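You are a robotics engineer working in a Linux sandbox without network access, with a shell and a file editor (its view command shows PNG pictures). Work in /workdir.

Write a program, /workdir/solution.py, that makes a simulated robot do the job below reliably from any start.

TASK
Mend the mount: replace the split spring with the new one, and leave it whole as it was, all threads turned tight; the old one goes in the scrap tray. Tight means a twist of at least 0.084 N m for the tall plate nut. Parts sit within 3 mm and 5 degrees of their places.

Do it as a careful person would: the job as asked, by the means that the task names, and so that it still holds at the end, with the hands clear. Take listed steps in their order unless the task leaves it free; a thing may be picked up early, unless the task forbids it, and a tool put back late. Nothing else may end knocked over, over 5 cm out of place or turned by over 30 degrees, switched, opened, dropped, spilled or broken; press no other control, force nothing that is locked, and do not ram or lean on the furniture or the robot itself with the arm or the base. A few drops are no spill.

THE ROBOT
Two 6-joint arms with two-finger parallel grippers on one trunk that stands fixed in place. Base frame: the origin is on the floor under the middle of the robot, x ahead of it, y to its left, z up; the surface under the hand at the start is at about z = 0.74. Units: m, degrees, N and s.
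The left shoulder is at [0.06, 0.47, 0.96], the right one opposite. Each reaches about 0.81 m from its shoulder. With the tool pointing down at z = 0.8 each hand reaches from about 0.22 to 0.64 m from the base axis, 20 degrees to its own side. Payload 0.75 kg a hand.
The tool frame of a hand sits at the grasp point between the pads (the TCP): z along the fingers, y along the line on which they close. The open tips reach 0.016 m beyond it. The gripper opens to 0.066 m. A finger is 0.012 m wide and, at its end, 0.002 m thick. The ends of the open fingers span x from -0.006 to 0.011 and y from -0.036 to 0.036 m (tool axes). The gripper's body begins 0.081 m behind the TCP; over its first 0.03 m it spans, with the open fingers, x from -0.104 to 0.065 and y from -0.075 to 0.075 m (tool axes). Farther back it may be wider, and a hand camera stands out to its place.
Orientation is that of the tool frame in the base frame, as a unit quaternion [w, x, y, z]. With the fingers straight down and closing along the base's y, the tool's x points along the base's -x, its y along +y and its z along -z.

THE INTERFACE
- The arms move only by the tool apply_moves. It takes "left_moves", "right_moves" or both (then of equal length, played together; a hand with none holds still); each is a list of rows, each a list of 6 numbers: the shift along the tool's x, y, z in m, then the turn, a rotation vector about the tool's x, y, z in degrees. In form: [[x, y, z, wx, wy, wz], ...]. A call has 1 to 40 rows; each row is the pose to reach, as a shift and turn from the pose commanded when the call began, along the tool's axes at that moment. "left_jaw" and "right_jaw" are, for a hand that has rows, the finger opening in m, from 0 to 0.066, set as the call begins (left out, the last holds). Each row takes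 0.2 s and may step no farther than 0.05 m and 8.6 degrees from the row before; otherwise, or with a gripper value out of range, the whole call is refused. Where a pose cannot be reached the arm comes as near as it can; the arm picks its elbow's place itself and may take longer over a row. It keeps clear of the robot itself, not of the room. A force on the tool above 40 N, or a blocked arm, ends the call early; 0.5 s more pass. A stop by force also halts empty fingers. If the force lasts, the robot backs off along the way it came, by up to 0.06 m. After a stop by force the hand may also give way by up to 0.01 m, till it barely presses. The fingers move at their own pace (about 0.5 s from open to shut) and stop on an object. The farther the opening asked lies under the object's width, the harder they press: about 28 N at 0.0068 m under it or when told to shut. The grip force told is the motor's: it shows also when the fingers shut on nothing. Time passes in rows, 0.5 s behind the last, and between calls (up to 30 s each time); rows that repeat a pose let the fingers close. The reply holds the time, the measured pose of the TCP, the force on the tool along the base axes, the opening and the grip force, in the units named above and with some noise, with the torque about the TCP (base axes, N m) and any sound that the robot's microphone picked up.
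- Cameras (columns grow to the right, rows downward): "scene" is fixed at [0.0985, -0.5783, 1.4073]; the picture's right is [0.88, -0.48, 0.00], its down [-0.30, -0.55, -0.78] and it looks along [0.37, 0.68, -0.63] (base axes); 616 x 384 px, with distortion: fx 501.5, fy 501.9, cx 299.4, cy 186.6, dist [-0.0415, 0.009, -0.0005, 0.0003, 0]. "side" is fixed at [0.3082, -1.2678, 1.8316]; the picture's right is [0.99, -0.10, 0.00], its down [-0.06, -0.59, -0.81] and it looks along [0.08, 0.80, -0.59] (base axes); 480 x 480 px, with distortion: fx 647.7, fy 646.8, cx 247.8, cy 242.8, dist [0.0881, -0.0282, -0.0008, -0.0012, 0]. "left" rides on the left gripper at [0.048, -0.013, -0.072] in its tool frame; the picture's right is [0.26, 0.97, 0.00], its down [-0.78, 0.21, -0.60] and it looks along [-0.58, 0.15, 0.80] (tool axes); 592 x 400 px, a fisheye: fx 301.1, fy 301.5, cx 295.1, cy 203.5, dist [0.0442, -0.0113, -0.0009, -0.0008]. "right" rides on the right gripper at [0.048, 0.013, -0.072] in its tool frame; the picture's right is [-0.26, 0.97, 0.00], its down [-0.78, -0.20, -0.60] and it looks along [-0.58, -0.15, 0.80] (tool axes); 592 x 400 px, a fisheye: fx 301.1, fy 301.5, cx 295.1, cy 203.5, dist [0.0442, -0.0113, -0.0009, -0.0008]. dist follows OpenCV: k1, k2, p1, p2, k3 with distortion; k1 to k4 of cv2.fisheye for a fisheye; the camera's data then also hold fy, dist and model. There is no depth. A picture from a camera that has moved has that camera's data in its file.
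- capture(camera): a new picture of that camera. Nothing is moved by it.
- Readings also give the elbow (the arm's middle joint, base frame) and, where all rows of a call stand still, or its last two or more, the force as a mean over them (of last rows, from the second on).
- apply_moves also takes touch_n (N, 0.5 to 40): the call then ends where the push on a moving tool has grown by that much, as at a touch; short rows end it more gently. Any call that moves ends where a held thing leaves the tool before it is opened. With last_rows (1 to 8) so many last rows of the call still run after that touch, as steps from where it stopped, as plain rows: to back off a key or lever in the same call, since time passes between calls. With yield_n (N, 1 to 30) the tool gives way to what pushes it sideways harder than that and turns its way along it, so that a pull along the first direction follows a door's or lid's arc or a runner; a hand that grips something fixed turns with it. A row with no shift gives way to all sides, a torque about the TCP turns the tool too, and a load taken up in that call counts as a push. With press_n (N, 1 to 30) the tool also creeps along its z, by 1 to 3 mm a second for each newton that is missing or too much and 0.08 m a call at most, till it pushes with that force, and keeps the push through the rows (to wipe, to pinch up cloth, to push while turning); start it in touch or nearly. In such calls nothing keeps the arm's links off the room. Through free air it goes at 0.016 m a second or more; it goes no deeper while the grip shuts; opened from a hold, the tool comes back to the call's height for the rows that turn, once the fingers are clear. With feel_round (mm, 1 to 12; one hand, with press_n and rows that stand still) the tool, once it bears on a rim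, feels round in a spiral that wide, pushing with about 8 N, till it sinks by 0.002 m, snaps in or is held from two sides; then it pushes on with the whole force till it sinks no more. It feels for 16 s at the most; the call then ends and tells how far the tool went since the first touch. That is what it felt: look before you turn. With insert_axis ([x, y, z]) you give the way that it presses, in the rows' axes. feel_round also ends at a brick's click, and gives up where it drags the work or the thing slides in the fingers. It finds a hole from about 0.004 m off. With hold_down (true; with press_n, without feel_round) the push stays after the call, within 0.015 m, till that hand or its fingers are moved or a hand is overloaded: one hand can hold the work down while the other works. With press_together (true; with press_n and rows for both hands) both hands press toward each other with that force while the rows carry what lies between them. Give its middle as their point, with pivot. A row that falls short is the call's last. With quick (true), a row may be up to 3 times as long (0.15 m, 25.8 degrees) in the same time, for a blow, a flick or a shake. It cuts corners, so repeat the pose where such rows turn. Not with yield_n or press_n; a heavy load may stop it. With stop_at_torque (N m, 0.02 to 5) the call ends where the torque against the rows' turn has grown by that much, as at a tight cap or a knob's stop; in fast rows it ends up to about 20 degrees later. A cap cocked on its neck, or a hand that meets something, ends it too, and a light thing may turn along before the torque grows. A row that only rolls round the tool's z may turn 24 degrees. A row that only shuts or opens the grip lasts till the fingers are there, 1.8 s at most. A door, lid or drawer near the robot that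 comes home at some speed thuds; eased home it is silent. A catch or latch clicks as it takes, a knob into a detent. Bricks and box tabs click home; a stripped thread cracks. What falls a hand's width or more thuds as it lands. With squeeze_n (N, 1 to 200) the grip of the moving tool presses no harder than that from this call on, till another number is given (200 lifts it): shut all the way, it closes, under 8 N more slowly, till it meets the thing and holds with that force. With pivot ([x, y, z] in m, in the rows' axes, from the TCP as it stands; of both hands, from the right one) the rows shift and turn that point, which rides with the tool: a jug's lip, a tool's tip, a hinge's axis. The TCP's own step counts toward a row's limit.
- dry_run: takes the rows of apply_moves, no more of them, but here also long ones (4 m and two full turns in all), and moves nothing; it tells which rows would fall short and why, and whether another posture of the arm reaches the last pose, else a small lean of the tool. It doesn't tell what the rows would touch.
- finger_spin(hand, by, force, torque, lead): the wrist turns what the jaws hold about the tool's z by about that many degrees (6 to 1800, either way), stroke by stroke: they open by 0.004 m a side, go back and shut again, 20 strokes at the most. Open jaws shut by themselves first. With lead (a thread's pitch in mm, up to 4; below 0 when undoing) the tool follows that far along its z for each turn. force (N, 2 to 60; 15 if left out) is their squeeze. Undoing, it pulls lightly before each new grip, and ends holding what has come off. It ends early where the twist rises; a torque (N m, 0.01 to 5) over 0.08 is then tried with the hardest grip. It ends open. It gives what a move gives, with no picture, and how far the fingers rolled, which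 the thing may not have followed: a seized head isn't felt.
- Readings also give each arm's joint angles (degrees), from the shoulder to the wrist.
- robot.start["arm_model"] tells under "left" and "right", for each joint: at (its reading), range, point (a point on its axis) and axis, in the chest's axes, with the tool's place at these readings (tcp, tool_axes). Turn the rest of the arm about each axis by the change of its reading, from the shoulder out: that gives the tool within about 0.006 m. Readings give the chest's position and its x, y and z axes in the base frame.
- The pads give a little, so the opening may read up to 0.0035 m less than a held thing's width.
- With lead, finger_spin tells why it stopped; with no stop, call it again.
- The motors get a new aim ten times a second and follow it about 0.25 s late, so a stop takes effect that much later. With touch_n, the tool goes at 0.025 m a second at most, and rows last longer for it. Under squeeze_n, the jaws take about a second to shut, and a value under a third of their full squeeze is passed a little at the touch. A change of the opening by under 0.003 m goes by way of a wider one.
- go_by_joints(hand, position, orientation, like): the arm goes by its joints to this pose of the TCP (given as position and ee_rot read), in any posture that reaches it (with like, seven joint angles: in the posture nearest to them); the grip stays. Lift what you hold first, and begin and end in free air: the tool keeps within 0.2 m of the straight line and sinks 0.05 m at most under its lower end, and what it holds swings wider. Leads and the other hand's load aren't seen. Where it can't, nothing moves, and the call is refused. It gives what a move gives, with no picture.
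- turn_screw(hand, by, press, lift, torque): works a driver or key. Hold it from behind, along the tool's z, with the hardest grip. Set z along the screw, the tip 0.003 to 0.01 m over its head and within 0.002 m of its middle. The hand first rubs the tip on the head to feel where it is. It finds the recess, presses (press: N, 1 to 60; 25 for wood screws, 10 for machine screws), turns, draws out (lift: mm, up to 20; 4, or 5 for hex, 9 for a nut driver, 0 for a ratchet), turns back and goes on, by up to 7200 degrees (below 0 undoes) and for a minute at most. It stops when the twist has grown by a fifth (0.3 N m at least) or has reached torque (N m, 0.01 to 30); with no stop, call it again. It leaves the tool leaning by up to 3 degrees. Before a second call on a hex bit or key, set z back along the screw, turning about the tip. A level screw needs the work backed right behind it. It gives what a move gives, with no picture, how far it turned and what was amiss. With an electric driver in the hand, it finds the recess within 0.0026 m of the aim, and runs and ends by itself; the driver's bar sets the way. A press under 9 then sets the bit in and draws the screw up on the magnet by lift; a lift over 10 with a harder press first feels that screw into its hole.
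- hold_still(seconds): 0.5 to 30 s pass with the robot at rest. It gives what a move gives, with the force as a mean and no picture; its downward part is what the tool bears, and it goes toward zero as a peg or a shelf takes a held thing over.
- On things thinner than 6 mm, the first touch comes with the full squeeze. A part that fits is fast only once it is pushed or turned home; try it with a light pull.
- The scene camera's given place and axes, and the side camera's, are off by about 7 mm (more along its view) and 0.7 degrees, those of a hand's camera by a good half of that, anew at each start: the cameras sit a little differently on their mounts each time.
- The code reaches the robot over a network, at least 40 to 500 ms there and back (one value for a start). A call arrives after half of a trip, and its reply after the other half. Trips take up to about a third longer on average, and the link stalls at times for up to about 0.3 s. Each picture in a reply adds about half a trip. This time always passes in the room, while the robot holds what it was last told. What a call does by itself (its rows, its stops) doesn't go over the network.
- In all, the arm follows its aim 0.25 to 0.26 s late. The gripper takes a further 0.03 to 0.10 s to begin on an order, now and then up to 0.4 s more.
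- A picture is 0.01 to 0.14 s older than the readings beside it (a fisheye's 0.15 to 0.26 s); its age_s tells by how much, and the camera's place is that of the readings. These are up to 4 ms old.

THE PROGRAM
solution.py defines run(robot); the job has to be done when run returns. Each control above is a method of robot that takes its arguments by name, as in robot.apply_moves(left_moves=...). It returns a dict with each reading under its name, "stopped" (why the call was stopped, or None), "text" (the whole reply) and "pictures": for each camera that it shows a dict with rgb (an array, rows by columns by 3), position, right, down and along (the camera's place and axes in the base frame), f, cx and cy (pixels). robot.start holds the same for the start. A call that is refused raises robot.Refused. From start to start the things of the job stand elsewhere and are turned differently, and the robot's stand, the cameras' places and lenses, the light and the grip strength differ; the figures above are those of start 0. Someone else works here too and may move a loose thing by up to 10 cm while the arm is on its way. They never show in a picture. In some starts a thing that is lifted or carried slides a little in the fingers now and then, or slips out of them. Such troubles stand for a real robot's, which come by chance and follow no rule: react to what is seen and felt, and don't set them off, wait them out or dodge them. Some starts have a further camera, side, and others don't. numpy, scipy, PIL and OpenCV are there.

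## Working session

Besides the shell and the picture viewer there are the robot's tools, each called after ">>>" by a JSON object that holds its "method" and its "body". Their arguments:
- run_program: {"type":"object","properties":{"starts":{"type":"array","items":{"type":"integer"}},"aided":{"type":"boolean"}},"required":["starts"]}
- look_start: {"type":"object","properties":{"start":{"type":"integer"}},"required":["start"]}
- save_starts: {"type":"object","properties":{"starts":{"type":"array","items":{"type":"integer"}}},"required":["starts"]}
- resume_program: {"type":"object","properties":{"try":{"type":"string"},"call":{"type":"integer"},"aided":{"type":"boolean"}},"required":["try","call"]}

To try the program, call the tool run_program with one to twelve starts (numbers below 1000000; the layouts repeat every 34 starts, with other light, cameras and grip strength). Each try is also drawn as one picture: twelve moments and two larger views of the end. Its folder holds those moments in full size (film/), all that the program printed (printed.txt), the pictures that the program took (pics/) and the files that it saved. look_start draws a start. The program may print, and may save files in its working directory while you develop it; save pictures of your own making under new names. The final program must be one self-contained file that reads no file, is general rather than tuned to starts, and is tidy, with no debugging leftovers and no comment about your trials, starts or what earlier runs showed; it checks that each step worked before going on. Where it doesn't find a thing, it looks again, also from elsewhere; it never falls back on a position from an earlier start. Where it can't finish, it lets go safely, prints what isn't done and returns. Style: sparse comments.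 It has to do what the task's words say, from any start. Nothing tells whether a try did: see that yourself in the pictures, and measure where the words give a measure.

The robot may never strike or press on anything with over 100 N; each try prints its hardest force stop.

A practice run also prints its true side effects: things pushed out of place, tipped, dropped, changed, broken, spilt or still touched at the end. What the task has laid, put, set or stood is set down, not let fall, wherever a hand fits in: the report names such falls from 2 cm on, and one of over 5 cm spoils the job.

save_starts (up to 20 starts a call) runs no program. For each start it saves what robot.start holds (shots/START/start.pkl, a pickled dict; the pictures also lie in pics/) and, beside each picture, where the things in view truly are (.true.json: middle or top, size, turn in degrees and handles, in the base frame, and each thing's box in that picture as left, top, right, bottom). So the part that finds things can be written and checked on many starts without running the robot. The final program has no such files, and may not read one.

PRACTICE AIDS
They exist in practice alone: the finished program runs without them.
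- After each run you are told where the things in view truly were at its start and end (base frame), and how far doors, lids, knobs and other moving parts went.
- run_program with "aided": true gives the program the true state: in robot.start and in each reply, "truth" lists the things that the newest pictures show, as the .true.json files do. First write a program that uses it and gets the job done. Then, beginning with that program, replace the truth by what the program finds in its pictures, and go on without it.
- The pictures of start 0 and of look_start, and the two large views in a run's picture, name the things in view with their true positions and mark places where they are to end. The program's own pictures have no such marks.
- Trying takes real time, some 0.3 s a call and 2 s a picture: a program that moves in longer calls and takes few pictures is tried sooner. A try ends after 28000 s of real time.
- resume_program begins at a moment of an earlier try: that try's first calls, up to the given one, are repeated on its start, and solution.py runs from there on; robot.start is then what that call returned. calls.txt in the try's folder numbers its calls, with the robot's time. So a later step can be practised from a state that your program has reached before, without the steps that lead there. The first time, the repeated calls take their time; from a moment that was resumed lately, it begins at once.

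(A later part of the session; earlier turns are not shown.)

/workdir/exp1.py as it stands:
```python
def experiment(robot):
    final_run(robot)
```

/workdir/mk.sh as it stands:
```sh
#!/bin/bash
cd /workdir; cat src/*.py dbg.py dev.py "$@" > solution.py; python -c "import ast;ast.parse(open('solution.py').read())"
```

```bash
cd /workdir && cat src/c_vision.py; cat dev.py dbg.py
```

```text
# ---------------------------------------------------------------- seeing

def sample(image, uv, border=cv2.BORDER_REPLICATE):
    uv = np.asarray(uv, np.float32)
    return cv2.remap(image, uv[..., 0], uv[..., 1], cv2.INTER_LINEAR, borderMode=border)


def profiles(image, uv, normals, steps):
    """The image across each edge point, averaged a little along the edge."""
    along = np.c_[-normals[:, 1], normals[:, 0]]
    line = uv[:, None] + steps[None, :, None] * normals[:, None]
    return sum(sample(image, line + k * along[:, None]) for k in (-1.5, -0.5, 0.5, 1.5)) / 4


def summit(values, steps):
    """Where each row peaks, between samples, and how high (0 for a peak at the row's end)."""
    best = values.argmax(1)
    j, rows = best.clip(1, len(steps) - 2), np.arange(len(best))
    a, b, c = values[rows, j - 1], values[rows, j], values[rows, j + 1]
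    part = np.clip(0.5 * (a - c) / np.minimum(a - 2 * b + c, -1e-6), -1, 1)
    return steps[j] + (steps[1] - steps[0]) * part, np.where(best == j, b, 0)


def likeness(rise, contrast):
    """How much of the expected contrast a change of shade has; strong ones need not show in full."""
    return (rise * contrast).sum(-1) / (norm(contrast) * np.minimum(norm(contrast), 0.5))


class View:
    """A hand camera's picture. tool is the hand's pose in the world, eye the camera's in the hand."""

    def __init__(self, picture, tool, eye, opening):
        self.rgb = picture['rgb'].astype(np.float32)
        self.shades = shades(cv2.GaussianBlur(self.rgb, (0, 0), 0.6))
        self.focal, self.centre = np.array([picture['f'], picture['fy']]), np.array([picture['cx'], picture['cy']])
        self.lens = np.r_[picture['dist'][::-1], 1.0]
        self.tool, self.eye, self.opening = tool, eye, opening
        self.clear = self.unhidden()

    def place(self, tool, arm):
        """Take the picture as made from this pose of the arm's hand."""
        self.tool = tool
        if arm.held:
            arm.held.pose = tool @ arm.grip

    def pixels(self, q):
        r = np.hypot(q[..., 0], q[..., 1]) + 1e-9
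        angle = np.arctan2(r, q[..., 2])
        return q[..., :2] * (angle * np.polyval(self.lens, angle ** 2) / r)[..., None] * self.focal + self.centre

    def project(self, points):
        return self.pixels(carry(inv(self.tool @ self.eye), points))

    def rays(self, uv):
        xy = (uv - self.centre) / self.focal
        angle = d = norm(xy) + 1e-9
        for _ in range(6):
            angle = d / np.polyval(self.lens, angle ** 2)
        return np.c_[xy * (np.sin(angle) / d)[:, None], np.cos(angle)] @ (self.tool @ self.eye)[:3, :3].T

    def unhidden(self):
        """1 where the picture shows the scene, 0 on the fingers and at its rim."""
        clear = np.zeros(self.rgb.shape[:2], np.uint8)
        cv2.circle(clear, tuple(int(c) for c in self.centre), 330, 1, -1)
        clear[[0, -1]] = clear[:, [0, -1]] = 0
        part = np.linspace(0, 1, 12)[None, :, None]
        for side in (-1, 1):
            for piece in FINGER_PIECES:
                q = carry(inv(self.eye), (np.array(piece) + [0, self.opening / 2, 0]) * [1, side, 1])
                hull = cv2.convexHull((q[:, :2] / np.maximum(q[:, 2:], 0.5)).astype(np.float32))[:, 0]
                hull = np.c_[hull, np.ones(len(hull))]
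                hull /= norm(hull)[:, None]
                rim = (hull[:, None] * (1 - part) + np.roll(hull, -1, 0)[:, None] * part).reshape(-1, 3)
                cv2.fillPoly(clear, [self.pixels(rim).round().astype(np.int32)], 0)
        return cv2.erode(clear, np.ones((7, 7), np.uint8)).astype(np.float32)

    def silhouette(self, body, place, margin=0):
        points = body.footprint((margin, margin))
        uv = self.project(carry(place, np.vstack([points, points + UP * body.size[2]])))
        return cv2.fillConvexPoly(np.zeros_like(self.clear), cv2.convexHull(uv.round().astype(np.int32)), 1)

    def hide(self, body):
        self.clear = self.clear * (1 - self.silhouette(body, body.pose, 2))

    def balance(self, bodies):
        """Take the camera's tint out, by the colour of the first body."""
        uv = np.mgrid[:self.rgb.shape[1]:8, :self.rgb.shape[0]:8].reshape(2, -1).T
        uv = uv[self.shows(uv) & (self.cast(bodies, uv)[0] == 0)]
        if len(uv) > 50:
            self.shades[..., 1:] -= (np.median(self.shades[uv[:, 1], uv[:, 0]], 0) - bodies[0].prisms[0].shade)[1:]

    def shows(self, uv):
        return sample(self.clear, uv[None], cv2.BORDER_CONSTANT)[0] > 0.99

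    def cast(self, bodies, uv):
        """The number of the prism that each pixel shows (-1 for none) and its distance."""
        origin, rays = (self.tool @ self.eye)[:3, 3], self.rays(uv)
        depth = np.array([prism.hit(carry(inv(b.pose), origin), rays @ b.pose[:3, :3])
                          for b in bodies for prism in b.prisms])
        return np.where(np.isfinite(depth.min(0)), depth.argmin(0), -1), depth.min(0)

    def outline(self, bodies, wanted):
        """The points of the wanted bodies' edges that show against another material."""
        prisms = [(b, prism) for b in bodies for prism in b.prisms]
        own = np.concatenate([np.full(len(p.points), k) for k, (b, p) in enumerate(prisms) if b in wanted])
        points = np.vstack([carry(b.pose, p.points) for b, p in prisms if b in wanted])
        tangents = np.vstack([p.tangents @ b.pose[:3, :3].T for b, p in prisms if b in wanted])
        uv = self.project(points)
        along = (self.project(points + 0.1 * tangents) - uv) * 10
        distance = norm(points - (self.tool @ self.eye)[:3, 3])
        keep = self.shows(uv) & (norm(along) * distance > 0.3 * self.focal[0])
        own, points, uv, along, distance = (a[keep] for a in (own, points, uv, along, distance))
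        normals = np.c_[along[:, 1], -along[:, 0]] / norm(along)[:, None]
        rounding = np.array([p.rounding for _, p in prisms])[own]
        bulge = rounding * self.focal[0] / distance
        aside = (bulge + 1.8)[:, None] * normals
        seen, depth = self.cast(bodies, np.vstack([uv + aside, uv - aside, uv]))
        ahead, behind, _ = seen.reshape(3, -1)
        flip = ahead == own
        normals[flip] *= -1
        inner, outer = np.where(flip, ahead, behind), np.where(flip, behind, ahead)
        shade = np.array([p.shade for _, p in prisms])
        contrast = shade[outer] - shade[own]
        keep = (inner == own) & (outer >= 0) & (norm(contrast) > 0.1)
        keep &= depth.reshape(3, -1)[2] > distance - 2.5 * rounding - 3
        owner = np.array([bodies.index(b) for b, _ in prisms])[own]
        return [a[keep] for a in (owner, points, uv + bulge[:, None] * normals, normals, contrast)]

    def edge_offsets(self, uv, normals, contrast, reach):
        """How far along its normal each edge truly lies, and how much that counts.

        The edge is picked by colour, and placed by brightness where that shows a sharp step.
        """
        steps = np.arange(-reach - 1.5, reach + 1.51, 0.5)
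        line = profiles(self.shades, uv, normals, steps)
        rough, match = summit(likeness(line[:, 6:] - line[:, :-6], contrast[:, None]), steps[3:-3])
        steps = np.arange(-2.25, 2.3, 0.25)
        line = profiles(self.rgb, uv + rough[:, None] * normals, normals, steps)
        fine, sharp = summit(norm(line[:, 6:] - line[:, :-6]), steps[3:-3])
        offsets = rough + fine * (sharp > 6)
        found = (match > 0.25) & self.shows(uv + offsets[:, None] * normals)
        return offsets, found * np.where(sharp > 6, 1.0, min(1.0, (reach / 10) ** 2))

    def sweep(self, bodies, body, radius):
        """The level shift within that radius which brings most of a body's edges onto their contrast."""
        _, points, _, normals, contrast = self.outline(bodies, [body])
        if len(points) < 10:
            return np.zeros(3)
        shifts = np.mgrid[-1:1:31j, -1:1:31j, 0:1].reshape(3, -1).T * radius
        uv, soft = self.project(points + shifts[:, None]), cv2.GaussianBlur(self.shades, (0, 0), 1.5)
        match = likeness(sample(soft, uv + 4 * normals) - sample(soft, uv - 4 * normals), contrast).clip(0, 0.7)
        return shifts[(match * sample(self.clear, uv, cv2.BORDER_CONSTANT)).sum(1).argmax()]

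    def fit(self, bodies, slack, tool_slack=None, held=None, reaches=(12, 8, 5, 3, 3)):
        """Move the tool and the bodies till their edges lie on the picture's.

        slack gives, for each body whose edges count, how far it may shift and turn in its own
        axes (None: it is fixed). Returns each body's count of matched and of visible points.
        """
        movers = [b for b in slack if slack[b] is not None]
        spread = np.concatenate([tool_slack or [1e-4] * 6] + [slack[b] for b in movers])
        moved = np.zeros(len(spread))
        for reach in reaches:
            owner, points, uv, normals, contrast = self.outline(bodies, slack)
            if not len(uv):
                return {b: (0, 0) for b in slack}
            offsets, found = self.edge_offsets(uv, normals, contrast, reach)
            plain = self.project(points)
            slope = np.stack([((self.project(points + 0.1 * e) - plain) * normals).sum(1) * 10 for e in np.eye(3)], 1)

            def rates(T):
                local = slope @ T[:3, :3]
                return np.c_[local, np.radians(np.cross(carry(inv(T), points), local))]

            A = np.hstack([-rates(self.tool)] + [rates(b.pose) * (owner == bodies.index(b))[:, None] for b in movers])
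            step = np.zeros(len(spread))
            for scale in np.geomspace(reach / 2, reach / 6, 8):
                weight = found / (1 + ((offsets - A @ step) / scale) ** 2) / (2 * scale) ** 2
                step = np.linalg.solve(A.T @ (A * weight[:, None]) + np.diag(spread ** -2.0),
                                       A.T @ (weight * offsets) - moved / spread ** 2)
            moved += step
            grip = inv(self.tool) @ held.pose if held else None
            self.tool = self.tool @ pose(step[:3], rot(step[3:6]))
            if held:
                held.pose = self.tool @ grip
            for b, s in zip(movers, step[6:].reshape(-1, 6)):
                b.pose = b.pose @ pose(s[:3], rot(s[3:]))
        matched = (found > 0) & (abs(offsets - A @ step) < 1.5)
        return {b: (int(matched[owner == bodies.index(b)].sum()), int((owner == bodies.index(b)).sum())) for b in slack}

    def patches(self, stuff, bodies=()):
        """Where the picture has the colour of that stuff, and where that tells something.

        Metal glares, so where these bodies would leave the green board bare, any other colour counts.
        """
        names = np.array(list(COLOURS)[:-2])
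        soft = cv2.GaussianBlur(self.shades, (0, 0), 0.8)
        shown = names[norm(soft[:, :, None] - shades([COLOURS[name] for name in names])).argmin(2)]
        alike, known = shown == stuff, self.clear
        if bodies:
            rows, columns = np.mgrid[:shown.shape[0], :shown.shape[1]]
            number = self.cast(bodies, np.c_[columns[::3, ::3].ravel(), rows[::3, ::3].ravel()] + 1)[0]
            expected = np.array([prism.stuff for b in bodies for prism in b.prisms] + [''])[number]
            expected = expected.reshape(rows[::3, ::3].shape)[rows // 3, columns // 3]
            alike, known = np.where(expected == 'green', shown != 'green', alike), known * (expected != stuff)
        return alike * known, known

    def likely_places(self, body, patches, middle, radius, level):
        """Where a patch with the body's outline lies on that level, the best first."""
        length, width, height = body.size
        cell = max(1.5, width / 24)
        axis = np.arange(-radius - length, radius + length, cell)
        x, y = np.meshgrid(axis + middle[0], axis + middle[1])
        uv = self.project(np.stack([x, y, np.full_like(x, level + 0.7 * height)], -1))
        alike, known = (sample(image, uv, cv2.BORDER_CONSTANT) for image in patches)
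        n = int(0.8 * length / cell + 0.4 * width / cell) + 4
        u, v = np.meshgrid(np.arange(-n, n + 1) * cell, np.arange(-n, n + 1) * cell)
        yaws = np.arange(0, 180, 4.0 if width > 100 else 7.5) if body.period > 60 else [0.0]
        scores = []
        for a in np.radians(yaws):
            beyond = np.maximum(abs(u * np.cos(a) + v * np.sin(a)) - length / 2,
                                abs(v * np.cos(a) - u * np.sin(a)) - width / 2)
            shares = []
            for region in (beyond < 0, (beyond > cell) & (beyond < 5 * cell)):
                kernel = (region / region.sum()).astype(np.float32)
                shares.append(cv2.filter2D(alike, -1, kernel) / np.maximum(cv2.filter2D(known, -1, kernel), 0.6))
            scores.append(shares[0] - shares[1])
        best, turn = np.max(scores, 0), np.argmax(scores, 0)
        best[np.hypot(x - middle[0], y - middle[1]) > radius] = 0
        while best.max() > 0.2:
            k = np.unravel_index(best.argmax(), best.shape)
            yield flat(x[k], y[k], level, yaws[turn[k]])
            best[np.hypot(x - x[k], y - y[k]) < 0.6 * width] = 0


class Hunt:
    """Finds a sheet in any pose, by the edges that it adds to pictures from several sides."""
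    NEUTRAL = 0.3      # what a hidden edge counts, or one that something else may have made

    def __init__(self, views, body, others, ground):
        self.views, self.body = views, body
        self.edges = [self.fresh_edges(view, others) for view in views]
        self.corner = body.pose[:2, 3] - 300
        cells = np.mgrid[:600:2, :600:2, :1].reshape(3, -1).T + np.r_[self.corner, 0]
        tops = ground(cells, body).reshape(300, 300)
        self.grounds = np.array([cv2.morphologyEx(tops, cv2.MORPH_OPEN, np.ones((7, 7))), tops])

    @staticmethod
    def direction(along):
        return np.round(np.arctan2(-along[..., 0], along[..., 1]) * 8 / np.pi).astype(int) % 8

    def fresh_edges(self, view, others):
        """For each of eight directions, where a picture has an edge that the other bodies do not explain."""
        points, tangents = points_on([carry(b.pose, e) for b in others for p in b.prisms for e in p.edges], 3)
        shown = view.cast(others, view.project(points))[1] > norm(points - (view.tool @ view.eye)[:3, 3]) - 5
        strokes = np.stack([view.project(points + s * tangents)[shown] for s in (-1.6, 1.6)], 1)
        soft = shades(cv2.GaussianBlur(view.rgb, (0, 0), 0.9))
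        gx, gy, edges = cv2.Sobel(soft, -1, 1, 0), cv2.Sobel(soft, -1, 0, 1), []
        grid = np.mgrid[:soft.shape[1], :soft.shape[0]].T
        for k, normal in enumerate(polygon(16, 1)[:8]):
            across, along = norm(gx * normal[0] + gy * normal[1]), norm(gy * normal[0] - gx * normal[1])
            ridge = across >= np.maximum(sample(across, grid + normal), sample(across, grid - normal))
            parallel = abs(wrap(self.direction(strokes[:, 1] - strokes[:, 0]) - k, 8)) <= 1
            most = cv2.polylines(np.ones_like(across), list(strokes[parallel].round().astype(np.int32)), False, self.NEUTRAL, 4)
            edges.append(np.where(view.clear, np.clip(10 * (across - along) - 0.3, 0, most) * ridge, self.NEUTRAL))
        return edges

    def judge(self, blur):
        """A function that rates poses: the share of the edges that shows within so many pixels, less for far ones."""
        holes = PLATE_HOLES if self.body.name == 'plate' else SPRING_HOLES
        rims = [box(*self.body.size[:2] / 2)] + [polygon(4 if blur > 4 else 8, 5.1, *hole) for hole in holes]
        edges = [edge for rim in rims for edge in Prism('steel', rim, 0, 0).edges]
        points, tangents = points_on(edges, self.body.size[1] / (2.5 if blur > 4 else 5))
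        discs = [cv2.getStructuringElement(cv2.MORPH_ELLIPSE, (2 * r + 1,) * 2) for r in range(blur + 1)]
        images = [np.array([np.max([cv2.dilate(image, disc) * (1 - (r / len(discs)) ** 2) for r, disc in enumerate(discs)], 0)
                            for image in edges]) for edges in self.edges]

        def share(middles, turns):
            total = weights = 0
            for view, image in zip(self.views, images):
                camera = inv(view.tool @ view.eye)
                middle, axes = carry(camera, middles), (camera[:3, :3] @ turns).transpose(0, 2, 1)
                facing = -(axes[:, 2] * middle).sum(1) / norm(middle)
                face = (middle + axes[:, 2] * np.sign(facing)[:, None] * SHEET / 2)[:, None] + points @ axes
                uv = view.pixels(face)
                u, v = uv.round().astype(int).clip(0, np.array(image.shape[:0:-1]) - 1).transpose(2, 0, 1)
                weight = np.clip(4 * abs(facing), 0, 1)
                found = image[self.direction(view.pixels(face + tangents @ axes) - uv), v, u].mean(1)
                total, weights = total + found * weight + self.NEUTRAL * (1 - weight) / 4, weights + weight + (1 - weight) / 4
            return total / weights - norm(middles[:, :2] - self.body.pose[:2, 3]) / 1000
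        return share

    def floors(self, middles, turns):
        """How high its middle lies in these poses, if thin things go through it, and if they bear it."""
        points = np.mgrid[-0.45:0.45:9j, -0.42:0.42:4j, -0.5:0.5:2j].reshape(3, -1).T * self.body.size
        points = points @ turns.transpose(0, 2, 1)
        cell = ((points[..., :2] + middles[:, None, :2] - self.corner) / 2).round().astype(int).clip(0, 299)
        return (self.grounds[:, cell[..., 0], cell[..., 1]] - points[..., 2]).max(2)

    def run(self, random, count=80000):
        """Scatter poses round the last place and improve the best. Returns the pose and its rating."""
        def turned(angles):
            return Rotation.from_rotvec(angles, degrees=True).as_matrix()

        turns = turned(UP * (yaw_of(self.body.pose) + random.uniform(-90, 90, (count, 1))))
        turns = turns @ turned(random.normal(size=(count, 3)) * [1, 1, 0] * random.choice([0, 10, 25, 60], (count, 1)))
        middles = self.body.pose[:3, 3] + random.normal(size=(count, 3)) * random.choice([15, 30, 60], (count, 1))
        share, scores = self.judge(8), np.zeros(count)
        for part in np.array_split(np.arange(count), 40):
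            middles[part, 2] = random.uniform(*self.floors(middles[part], turns[part]))
            scores[part] = share(middles[part], turns[part])
        for count, blur, rounds in ((1500, 8, 25), (400, 4, 50), (60, 2, 100)):
            best, share = np.argsort(-scores)[:count], self.judge(blur)
            middles, turns = middles[best], turns[best]
            scores = share(middles, turns)
            for _ in range(rounds):
                steps = random.normal(size=(2, count, 3)) * random.uniform(0.1, 0.5, (count, 1)) * blur
                middle, turn = middles + steps[0], turns @ turned(steps[1] * 100 / self.body.size[[1, 0, 0]])
                middle[:, 2] = np.clip(middle[:, 2], *self.floors(middle, turn) + [[-4], [3]])
                score = share(middle, turn)
                better = score > scores
                middles[better], turns[better], scores[better] = middle[better], turn[better], score[better]
        middle, turn = middles[scores.argmax()], turns[scores.argmax()]
        turn = turn if turn[2, 2] > 0 else turn @ rot((180, 0, 0))
        return pose(middle, turn) @ flat(0, 0, -SHEET / 2), scores.max()


def find_eye(picture, side):
    """The camera's pose in the tool frame, from the edges of the wide open fingers."""
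    s = 1 if side == 'right' else -1
    axes = np.array([[-0.2563 * s, 0.9666, 0], [-0.7759, -0.2055 * s, -0.5964], [-0.5765, -0.1531 * s, 0.8026]]).T
    nominal = pose((48.25, 12.87 * s, -72.8), Rotation.from_matrix(axes).as_matrix())
    view = View(picture, np.eye(4), nominal, 66.0)
    points, tangents, inside = [], [], []
    for mirror in np.array([[1, -1, 1], [1, 1, 1]]):
        for a, b, n in FINGER_EDGES:
            points.append((np.linspace(a, b, n) + [0, 33, 0]) * mirror)
            tangents.append(np.tile(np.subtract(b, a) * mirror * 0.01, (n, 1)))
            inside.append(np.tile(np.array([3, 34, -2]) * mirror, (n, 1)))
    points, tangents, inside = np.vstack(points), np.vstack(tangents), np.vstack(inside)
    uv = view.project(points)
    normals = (view.project(points + tangents) - uv)[:, ::-1] * [1, -1]
    normals *= (np.sign(((uv - view.project(inside)) * normals).sum(1)) / norm(normals))[:, None]
    grey = view.rgb.mean(2)
    soft = np.log(cv2.GaussianBlur(grey, (0, 0), 1.5) + 20)
    shifts = np.mgrid[-11:12, -11:12, -13:14].reshape(3, -1).T
    trial = view.project(points[None] - shifts[:, None])
    rise = sample(cv2.Sobel(soft, -1, 1, 0), trial) * normals[:, 0] + sample(cv2.Sobel(soft, -1, 0, 1), trial) * normals[:, 1]
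    x = np.r_[shifts[rise.clip(-1, 1.5).mean(1).argmax()], 0.0, 0.0, 0.0]

    def across(x):
        view.eye = nudged(nominal, x)
        return (view.project(points) * normals).sum(1)

    prior = np.array([4, 4, 4, 0.3, 0.3, 0.3]) ** -2.0
    for reach in (5, 5, 3, 2, 2, 2):
        A = np.stack([across(x + 0.01 * e) - across(x) for e in np.eye(6)], 1) / 0.01
        uv = view.project(points)
        steps = np.arange(-reach - 1.5, reach + 1.51, 0.5)
        line = profiles(np.log(grey + 20), uv, normals, steps)
        rough, contrast = summit(line[:, 6:] - line[:, :-6], steps[3:-3])
        steps = np.arange(-2.25, 2.3, 0.25)
        line = profiles(grey, uv + rough[:, None] * normals, normals, steps)
        fine, sharp = summit(line[:, 6:] - line[:, :-6], steps[3:-3])
        weight = ((contrast > 0.2) & (sharp > 6)) / (1 + ((rough + fine) * 5 / reach) ** 2) / 0.3 ** 2
        x += np.linalg.solve(A.T @ (A * weight[:, None]) + np.diag(prior), A.T @ (weight * (rough + fine)) - prior * x)
    return nudged(nominal, x)


import pickle, time, traceback
np.set_printoptions(suppress=True, linewidth=220, precision=1)
LOG = []
CUR = {'depth': 0}
TRACE = open('trace.txt', 'w', buffering=1)
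def tr(*a): print(' ' * CUR['depth'], *a, file=TRACE)
class Spy:
    def __init__(s, robot): s.r = robot; s.start = robot.start; s.Refused = robot.Refused; s.n = 0; s.t = 0
    def __getattr__(s, name):
        f = getattr(s.r, name)
        def g(**kw):
            r = f(**kw); s.n += 1; s.t = r.get('time_s', s.t)
            LOG.append(('call', s.n, name, kw, {k: v for k, v in r.items() if k != 'pictures' or name == 'capture'}))
            if name != 'capture':
                extra = [l for l in r['text'].split('\n') if not l.startswith(('left_', 'right_', 'chest', 'time_s', 'stops so far', 'stopped in')) and 'joints allow' not in l]
                if extra or r['stopped']: tr('!!#%d %s t=%s stopped=%s | %s' % (s.n, name, r.get('time_s'), (r['stopped'] or '')[:110], ' / '.join(extra)[:200]))
            return r
        return g
def wrap_method(cls, name):
    def deco(f):
        old = getattr(cls, name)
        setattr(cls, name, lambda self, *a, **k: f(old, self, *a, **k))
    return deco
def state(arm):
    r, s = arm.reply, arm.side
    T = arm.tool @ arm.grip if arm.held else arm.tool @ pose((0, 0, TIP))
    return '%s %s%s y%.1f q6 %.0f lag %.1f o%.1f/%.0f Fz%.0f T%.2f' % (s[0], 'H' if arm.held else 't', T[:3, 3], yaw_of(T), arm.q[5], arm.command[5] - arm.q[5], arm.opening, r[s + '_gripper_force'], r[s + '_force'][2], r[s + '_ft_torque'][2])
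@wrap_method(Arm, 'send')
def _(old, arm, commands, **k):
    c0, q0, t0 = arm.command, arm.q, arm.taken
    r = old(arm, commands, **k)
    LOG.append(('send', arm.robot.n, arm.side, c0, q0, t0, np.array(commands), arm.q, arm.taken, r, k, arm.held.name if arm.held else None))
    import sys
    tr('#%d' % arm.robot.n, sys._getframe(2).f_code.co_name, state(arm))
    return r
@wrap_method(View, 'fit')
def _(old, view, *a, **k):
    r = old(view, *a, **k)
    if any(b.name == 'mount' for b in r): view.score = r
    return r
@wrap_method(Job, 'look')
def _(old, job, arm, *a, **k):
    T = arm.tool; g = arm.grip; pre = {b: b.pose for b in job.nuts if job.parts[b] is ON_STUD and norm(b.pose[:2, 3] - T[:2, 3]) < 10}
    r = old(job, arm, *a, **k); view, seen = r
    try:
        tr('#%d LOOK' % job.robot.n, 'corr', gap(T, view.tool), ' '.join('%s%d/%d' % (b.name[:2], *s) for b, s in view.score.items() if s[1] > 14 and (b in (job.mount, *a, *pre))) + ('' if job.mount in seen else ' NOMOUNT'),
           ('grip%s %s G%s H%s' % ('' if arm.held in seen else ' UNSEEN', gap(g, arm.grip)[[0, 2, 4]], arm.grip[[0, 2], 3], arm.held.pose[:3, 3])) if arm.held else '', *['nutz %.2f>%.2f dyaw %.0f' % (p[2, 3], b.pose[2, 3], gap(p, b.pose)[5]) for b, p in pre.items()])
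        LOG.append(('look', job.robot.n, arm.side, T, view.tool, arm.eye, arm.opening, [(b.name, b.pose) for b in job.bodies], arm.grip, job.bodies.index(arm.held) if arm.held else None))
        cv2.imwrite('look_%04d.jpg' % job.robot.n, overlay(view, job.bodies)[..., ::-1])
    except Exception: tr(traceback.format_exc())
    return r
def short(x):
    if isinstance(x, Body): return '%s%s' % (x.name, x.pose[:3, 3].round())
    if isinstance(x, Arm): return x.side
    if isinstance(x, np.ndarray) and x.shape == (4, 4): return str(x[:3, 3].round())
    if isinstance(x, tuple): return '(' + ', '.join(short(y) for y in x) + ')'
    return '%.1f' % x if isinstance(x, float) else str(x)[:30]
for name in [n for n in vars(Job) if callable(vars(Job)[n]) and n not in ('__init__', 'look', 'effort', 'placing', 'rest', 'make_way', 'rise', 'travel', 'steps', 'take_over', 'let_go', 'spot', 'regrip', 'other', 'ground', 'check_grip', 'persist', 'stroke', 'parking', 'crowded', 'borne', 'blocked', 'hindrance', 'view_from')]:
    def make(name):
        def f(old, job, *a, **k):
            tr('>', name, short(a), 't=%.0f' % job.robot.t); CUR['depth'] += 1
            try: r = old(job, *a, **k)
            finally: CUR['depth'] -= 1
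            if r is not None: tr('<', name, short(r))
            return r
        return f
    wrap_method(Job, name)(make(name))
STARTS = {0: [0.3075, 0.1739, 1.0794, 0.2695, -0.104, 1.0837], 1: [0.3587, 0.2122, 1.0124, 0.2586, -0.1285, 1.0969], 2: [0.3036, 0.1818, 1.0687, 0.3422, -0.0811, 1.0302], 3: [0.2659, 0.1144, 1.0789, 0.3388, -0.0974, 1.0328], 4: [0.2722, 0.0965, 1.0754, 0.3378, -0.0985, 0.9707], 5: [0.3229, 0.1432, 0.9924, 0.3272, -0.1316, 1.0204], 6: [0.3201, 0.1487, 1.0129, 0.2691, -0.105, 1.0673], 7: [0.2997, 0.1877, 1.0957, 0.2771, -0.0778, 1.0586], 8: [0.2636, 0.1199, 1.0686, 0.3792, -0.1721, 0.9989], 9: [0.3295, 0.1262, 1.0269, 0.3355, -0.1075, 1.0218], 10: [0.3109, 0.1672, 1.0612, 0.2733, -0.0921, 1.0542], 11: [0.2668, 0.1122, 1.0631, 0.2672, -0.1088, 1.0638], 12: [0.3134, 0.1639, 1.0791, 0.3897, -0.1451, 0.9698], 13: [0.3631, 0.2064, 1.0154, 0.3437, -0.0766, 1.036], 14: [0.3031, 0.1817, 1.0714, 0.2712, -0.0986, 1.062], 15: [0.3619, 0.2075, 1.0181, 0.3825, -0.1637, 0.9708], 16: [0.3195, 0.15, 1.0325, 0.2705, -0.1004, 1.077], 17: [0.3082, 0.1741, 1.0959, 0.3228, -0.1438, 1.059], 18: [0.271, 0.1002, 1.0828, 0.3329, -0.1164, 1.0421], 19: [0.3605, 0.2106, 1.0456, 0.2619, -0.1202, 1.0877], 20: [0.4183, 0.2886, 1.0449, 0.3468, -0.0618, 1.0114], 21: [0.3665, 0.1998, 1.0065, 0.3293, -0.1254, 1.0021], 22: [0.3315, 0.1206, 0.9984, 0.3153, -0.1594, 1.0423], 23: [0.2944, 0.1956, 1.1012, 0.3918, -0.1404, 0.9706], 24: [0.3096, 0.1697, 1.0554, 0.2711, -0.0984, 1.0724], 25: [0.3856, 0.285, 1.0608, 0.3509, -0.0231, 0.9693], 26: [0.3113, 0.1668, 1.0494, 0.3428, -0.0815, 1.01], 27: [0.3938, 0.2042, 1.0102, 0.347, -0.0627, 1.0356], 28: [0.3274, 0.1323, 1.0291, 0.3975, -0.1231, 0.97], 29: [0.3325, 0.1174, 1.0202, 0.3279, -0.1301, 1.0559], 30: [0.3102, 0.1701, 1.0956, 0.3765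, -0.179, 0.9989], 31: [0.3518, 0.2251, 1.0399, 0.3457, -0.0663, 1.0163], 32: [0.3862, 0.1569, 0.9708, 0.3847, -0.1598, 0.9714], 33: [0.3754, 0.2719, 1.0608, 0.3485, -0.0538, 1.0064]}
def start_id(robot):
    p = np.r_[robot.start['left_position'], robot.start['right_position']]
    return min(STARTS, key=lambda k: norm(p - STARTS[k]))
final_run = run
def run(robot):
    spy = Spy(robot)
    try: experiment(spy); print('done', spy.n, spy.t)
    except Trouble as e: print('Trouble', e, spy.n, spy.t); tr(traceback.format_exc())
    except Exception as e: print(traceback.format_exc()[-600:]); tr(traceback.format_exc())
    finally: pickle.dump((LOG, {k: v for k, v in robot.start.items()}), open('log.pkl', 'wb'))
@wrap_method(Hunt, 'run')
def _(old, h, *a, **k):
    T, s = old(h, *a, **k); tr('HUNT', h.body.name, (T @ flat(0, 0, 3))[:3, 3], 'n', (T[:3, 2] * 100).round(), 'x', (T[:3, 0] * 100).round(), 'rating %.2f' % s); return T, s
def overlay(view, bodies, wanted=None, k=2):
    im = cv2.resize(view.rgb.astype(np.uint8), None, fx=k, fy=k, interpolation=cv2.INTER_CUBIC)
    owner, points, uv, normals, contrast = view.outline(bodies, wanted or [b for b in bodies if b.name != 'board'])
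    if len(uv):
        off, found = view.edge_offsets(uv, normals, contrast, 3)
        for u, o, f in zip(uv, off, found):
            cv2.circle(im, tuple(((u + .5) * k - .5).round().astype(int).tolist()), 1, (0, 255, 255) if f > .5 and abs(o) < .9 else (255, 0, 255), -1)
    return im
```

```bash
cd /workdir && cp -r src old/src019 && ./mk.sh exp1.py && wc -l solution.py
```

```text
1683 solution.py
```

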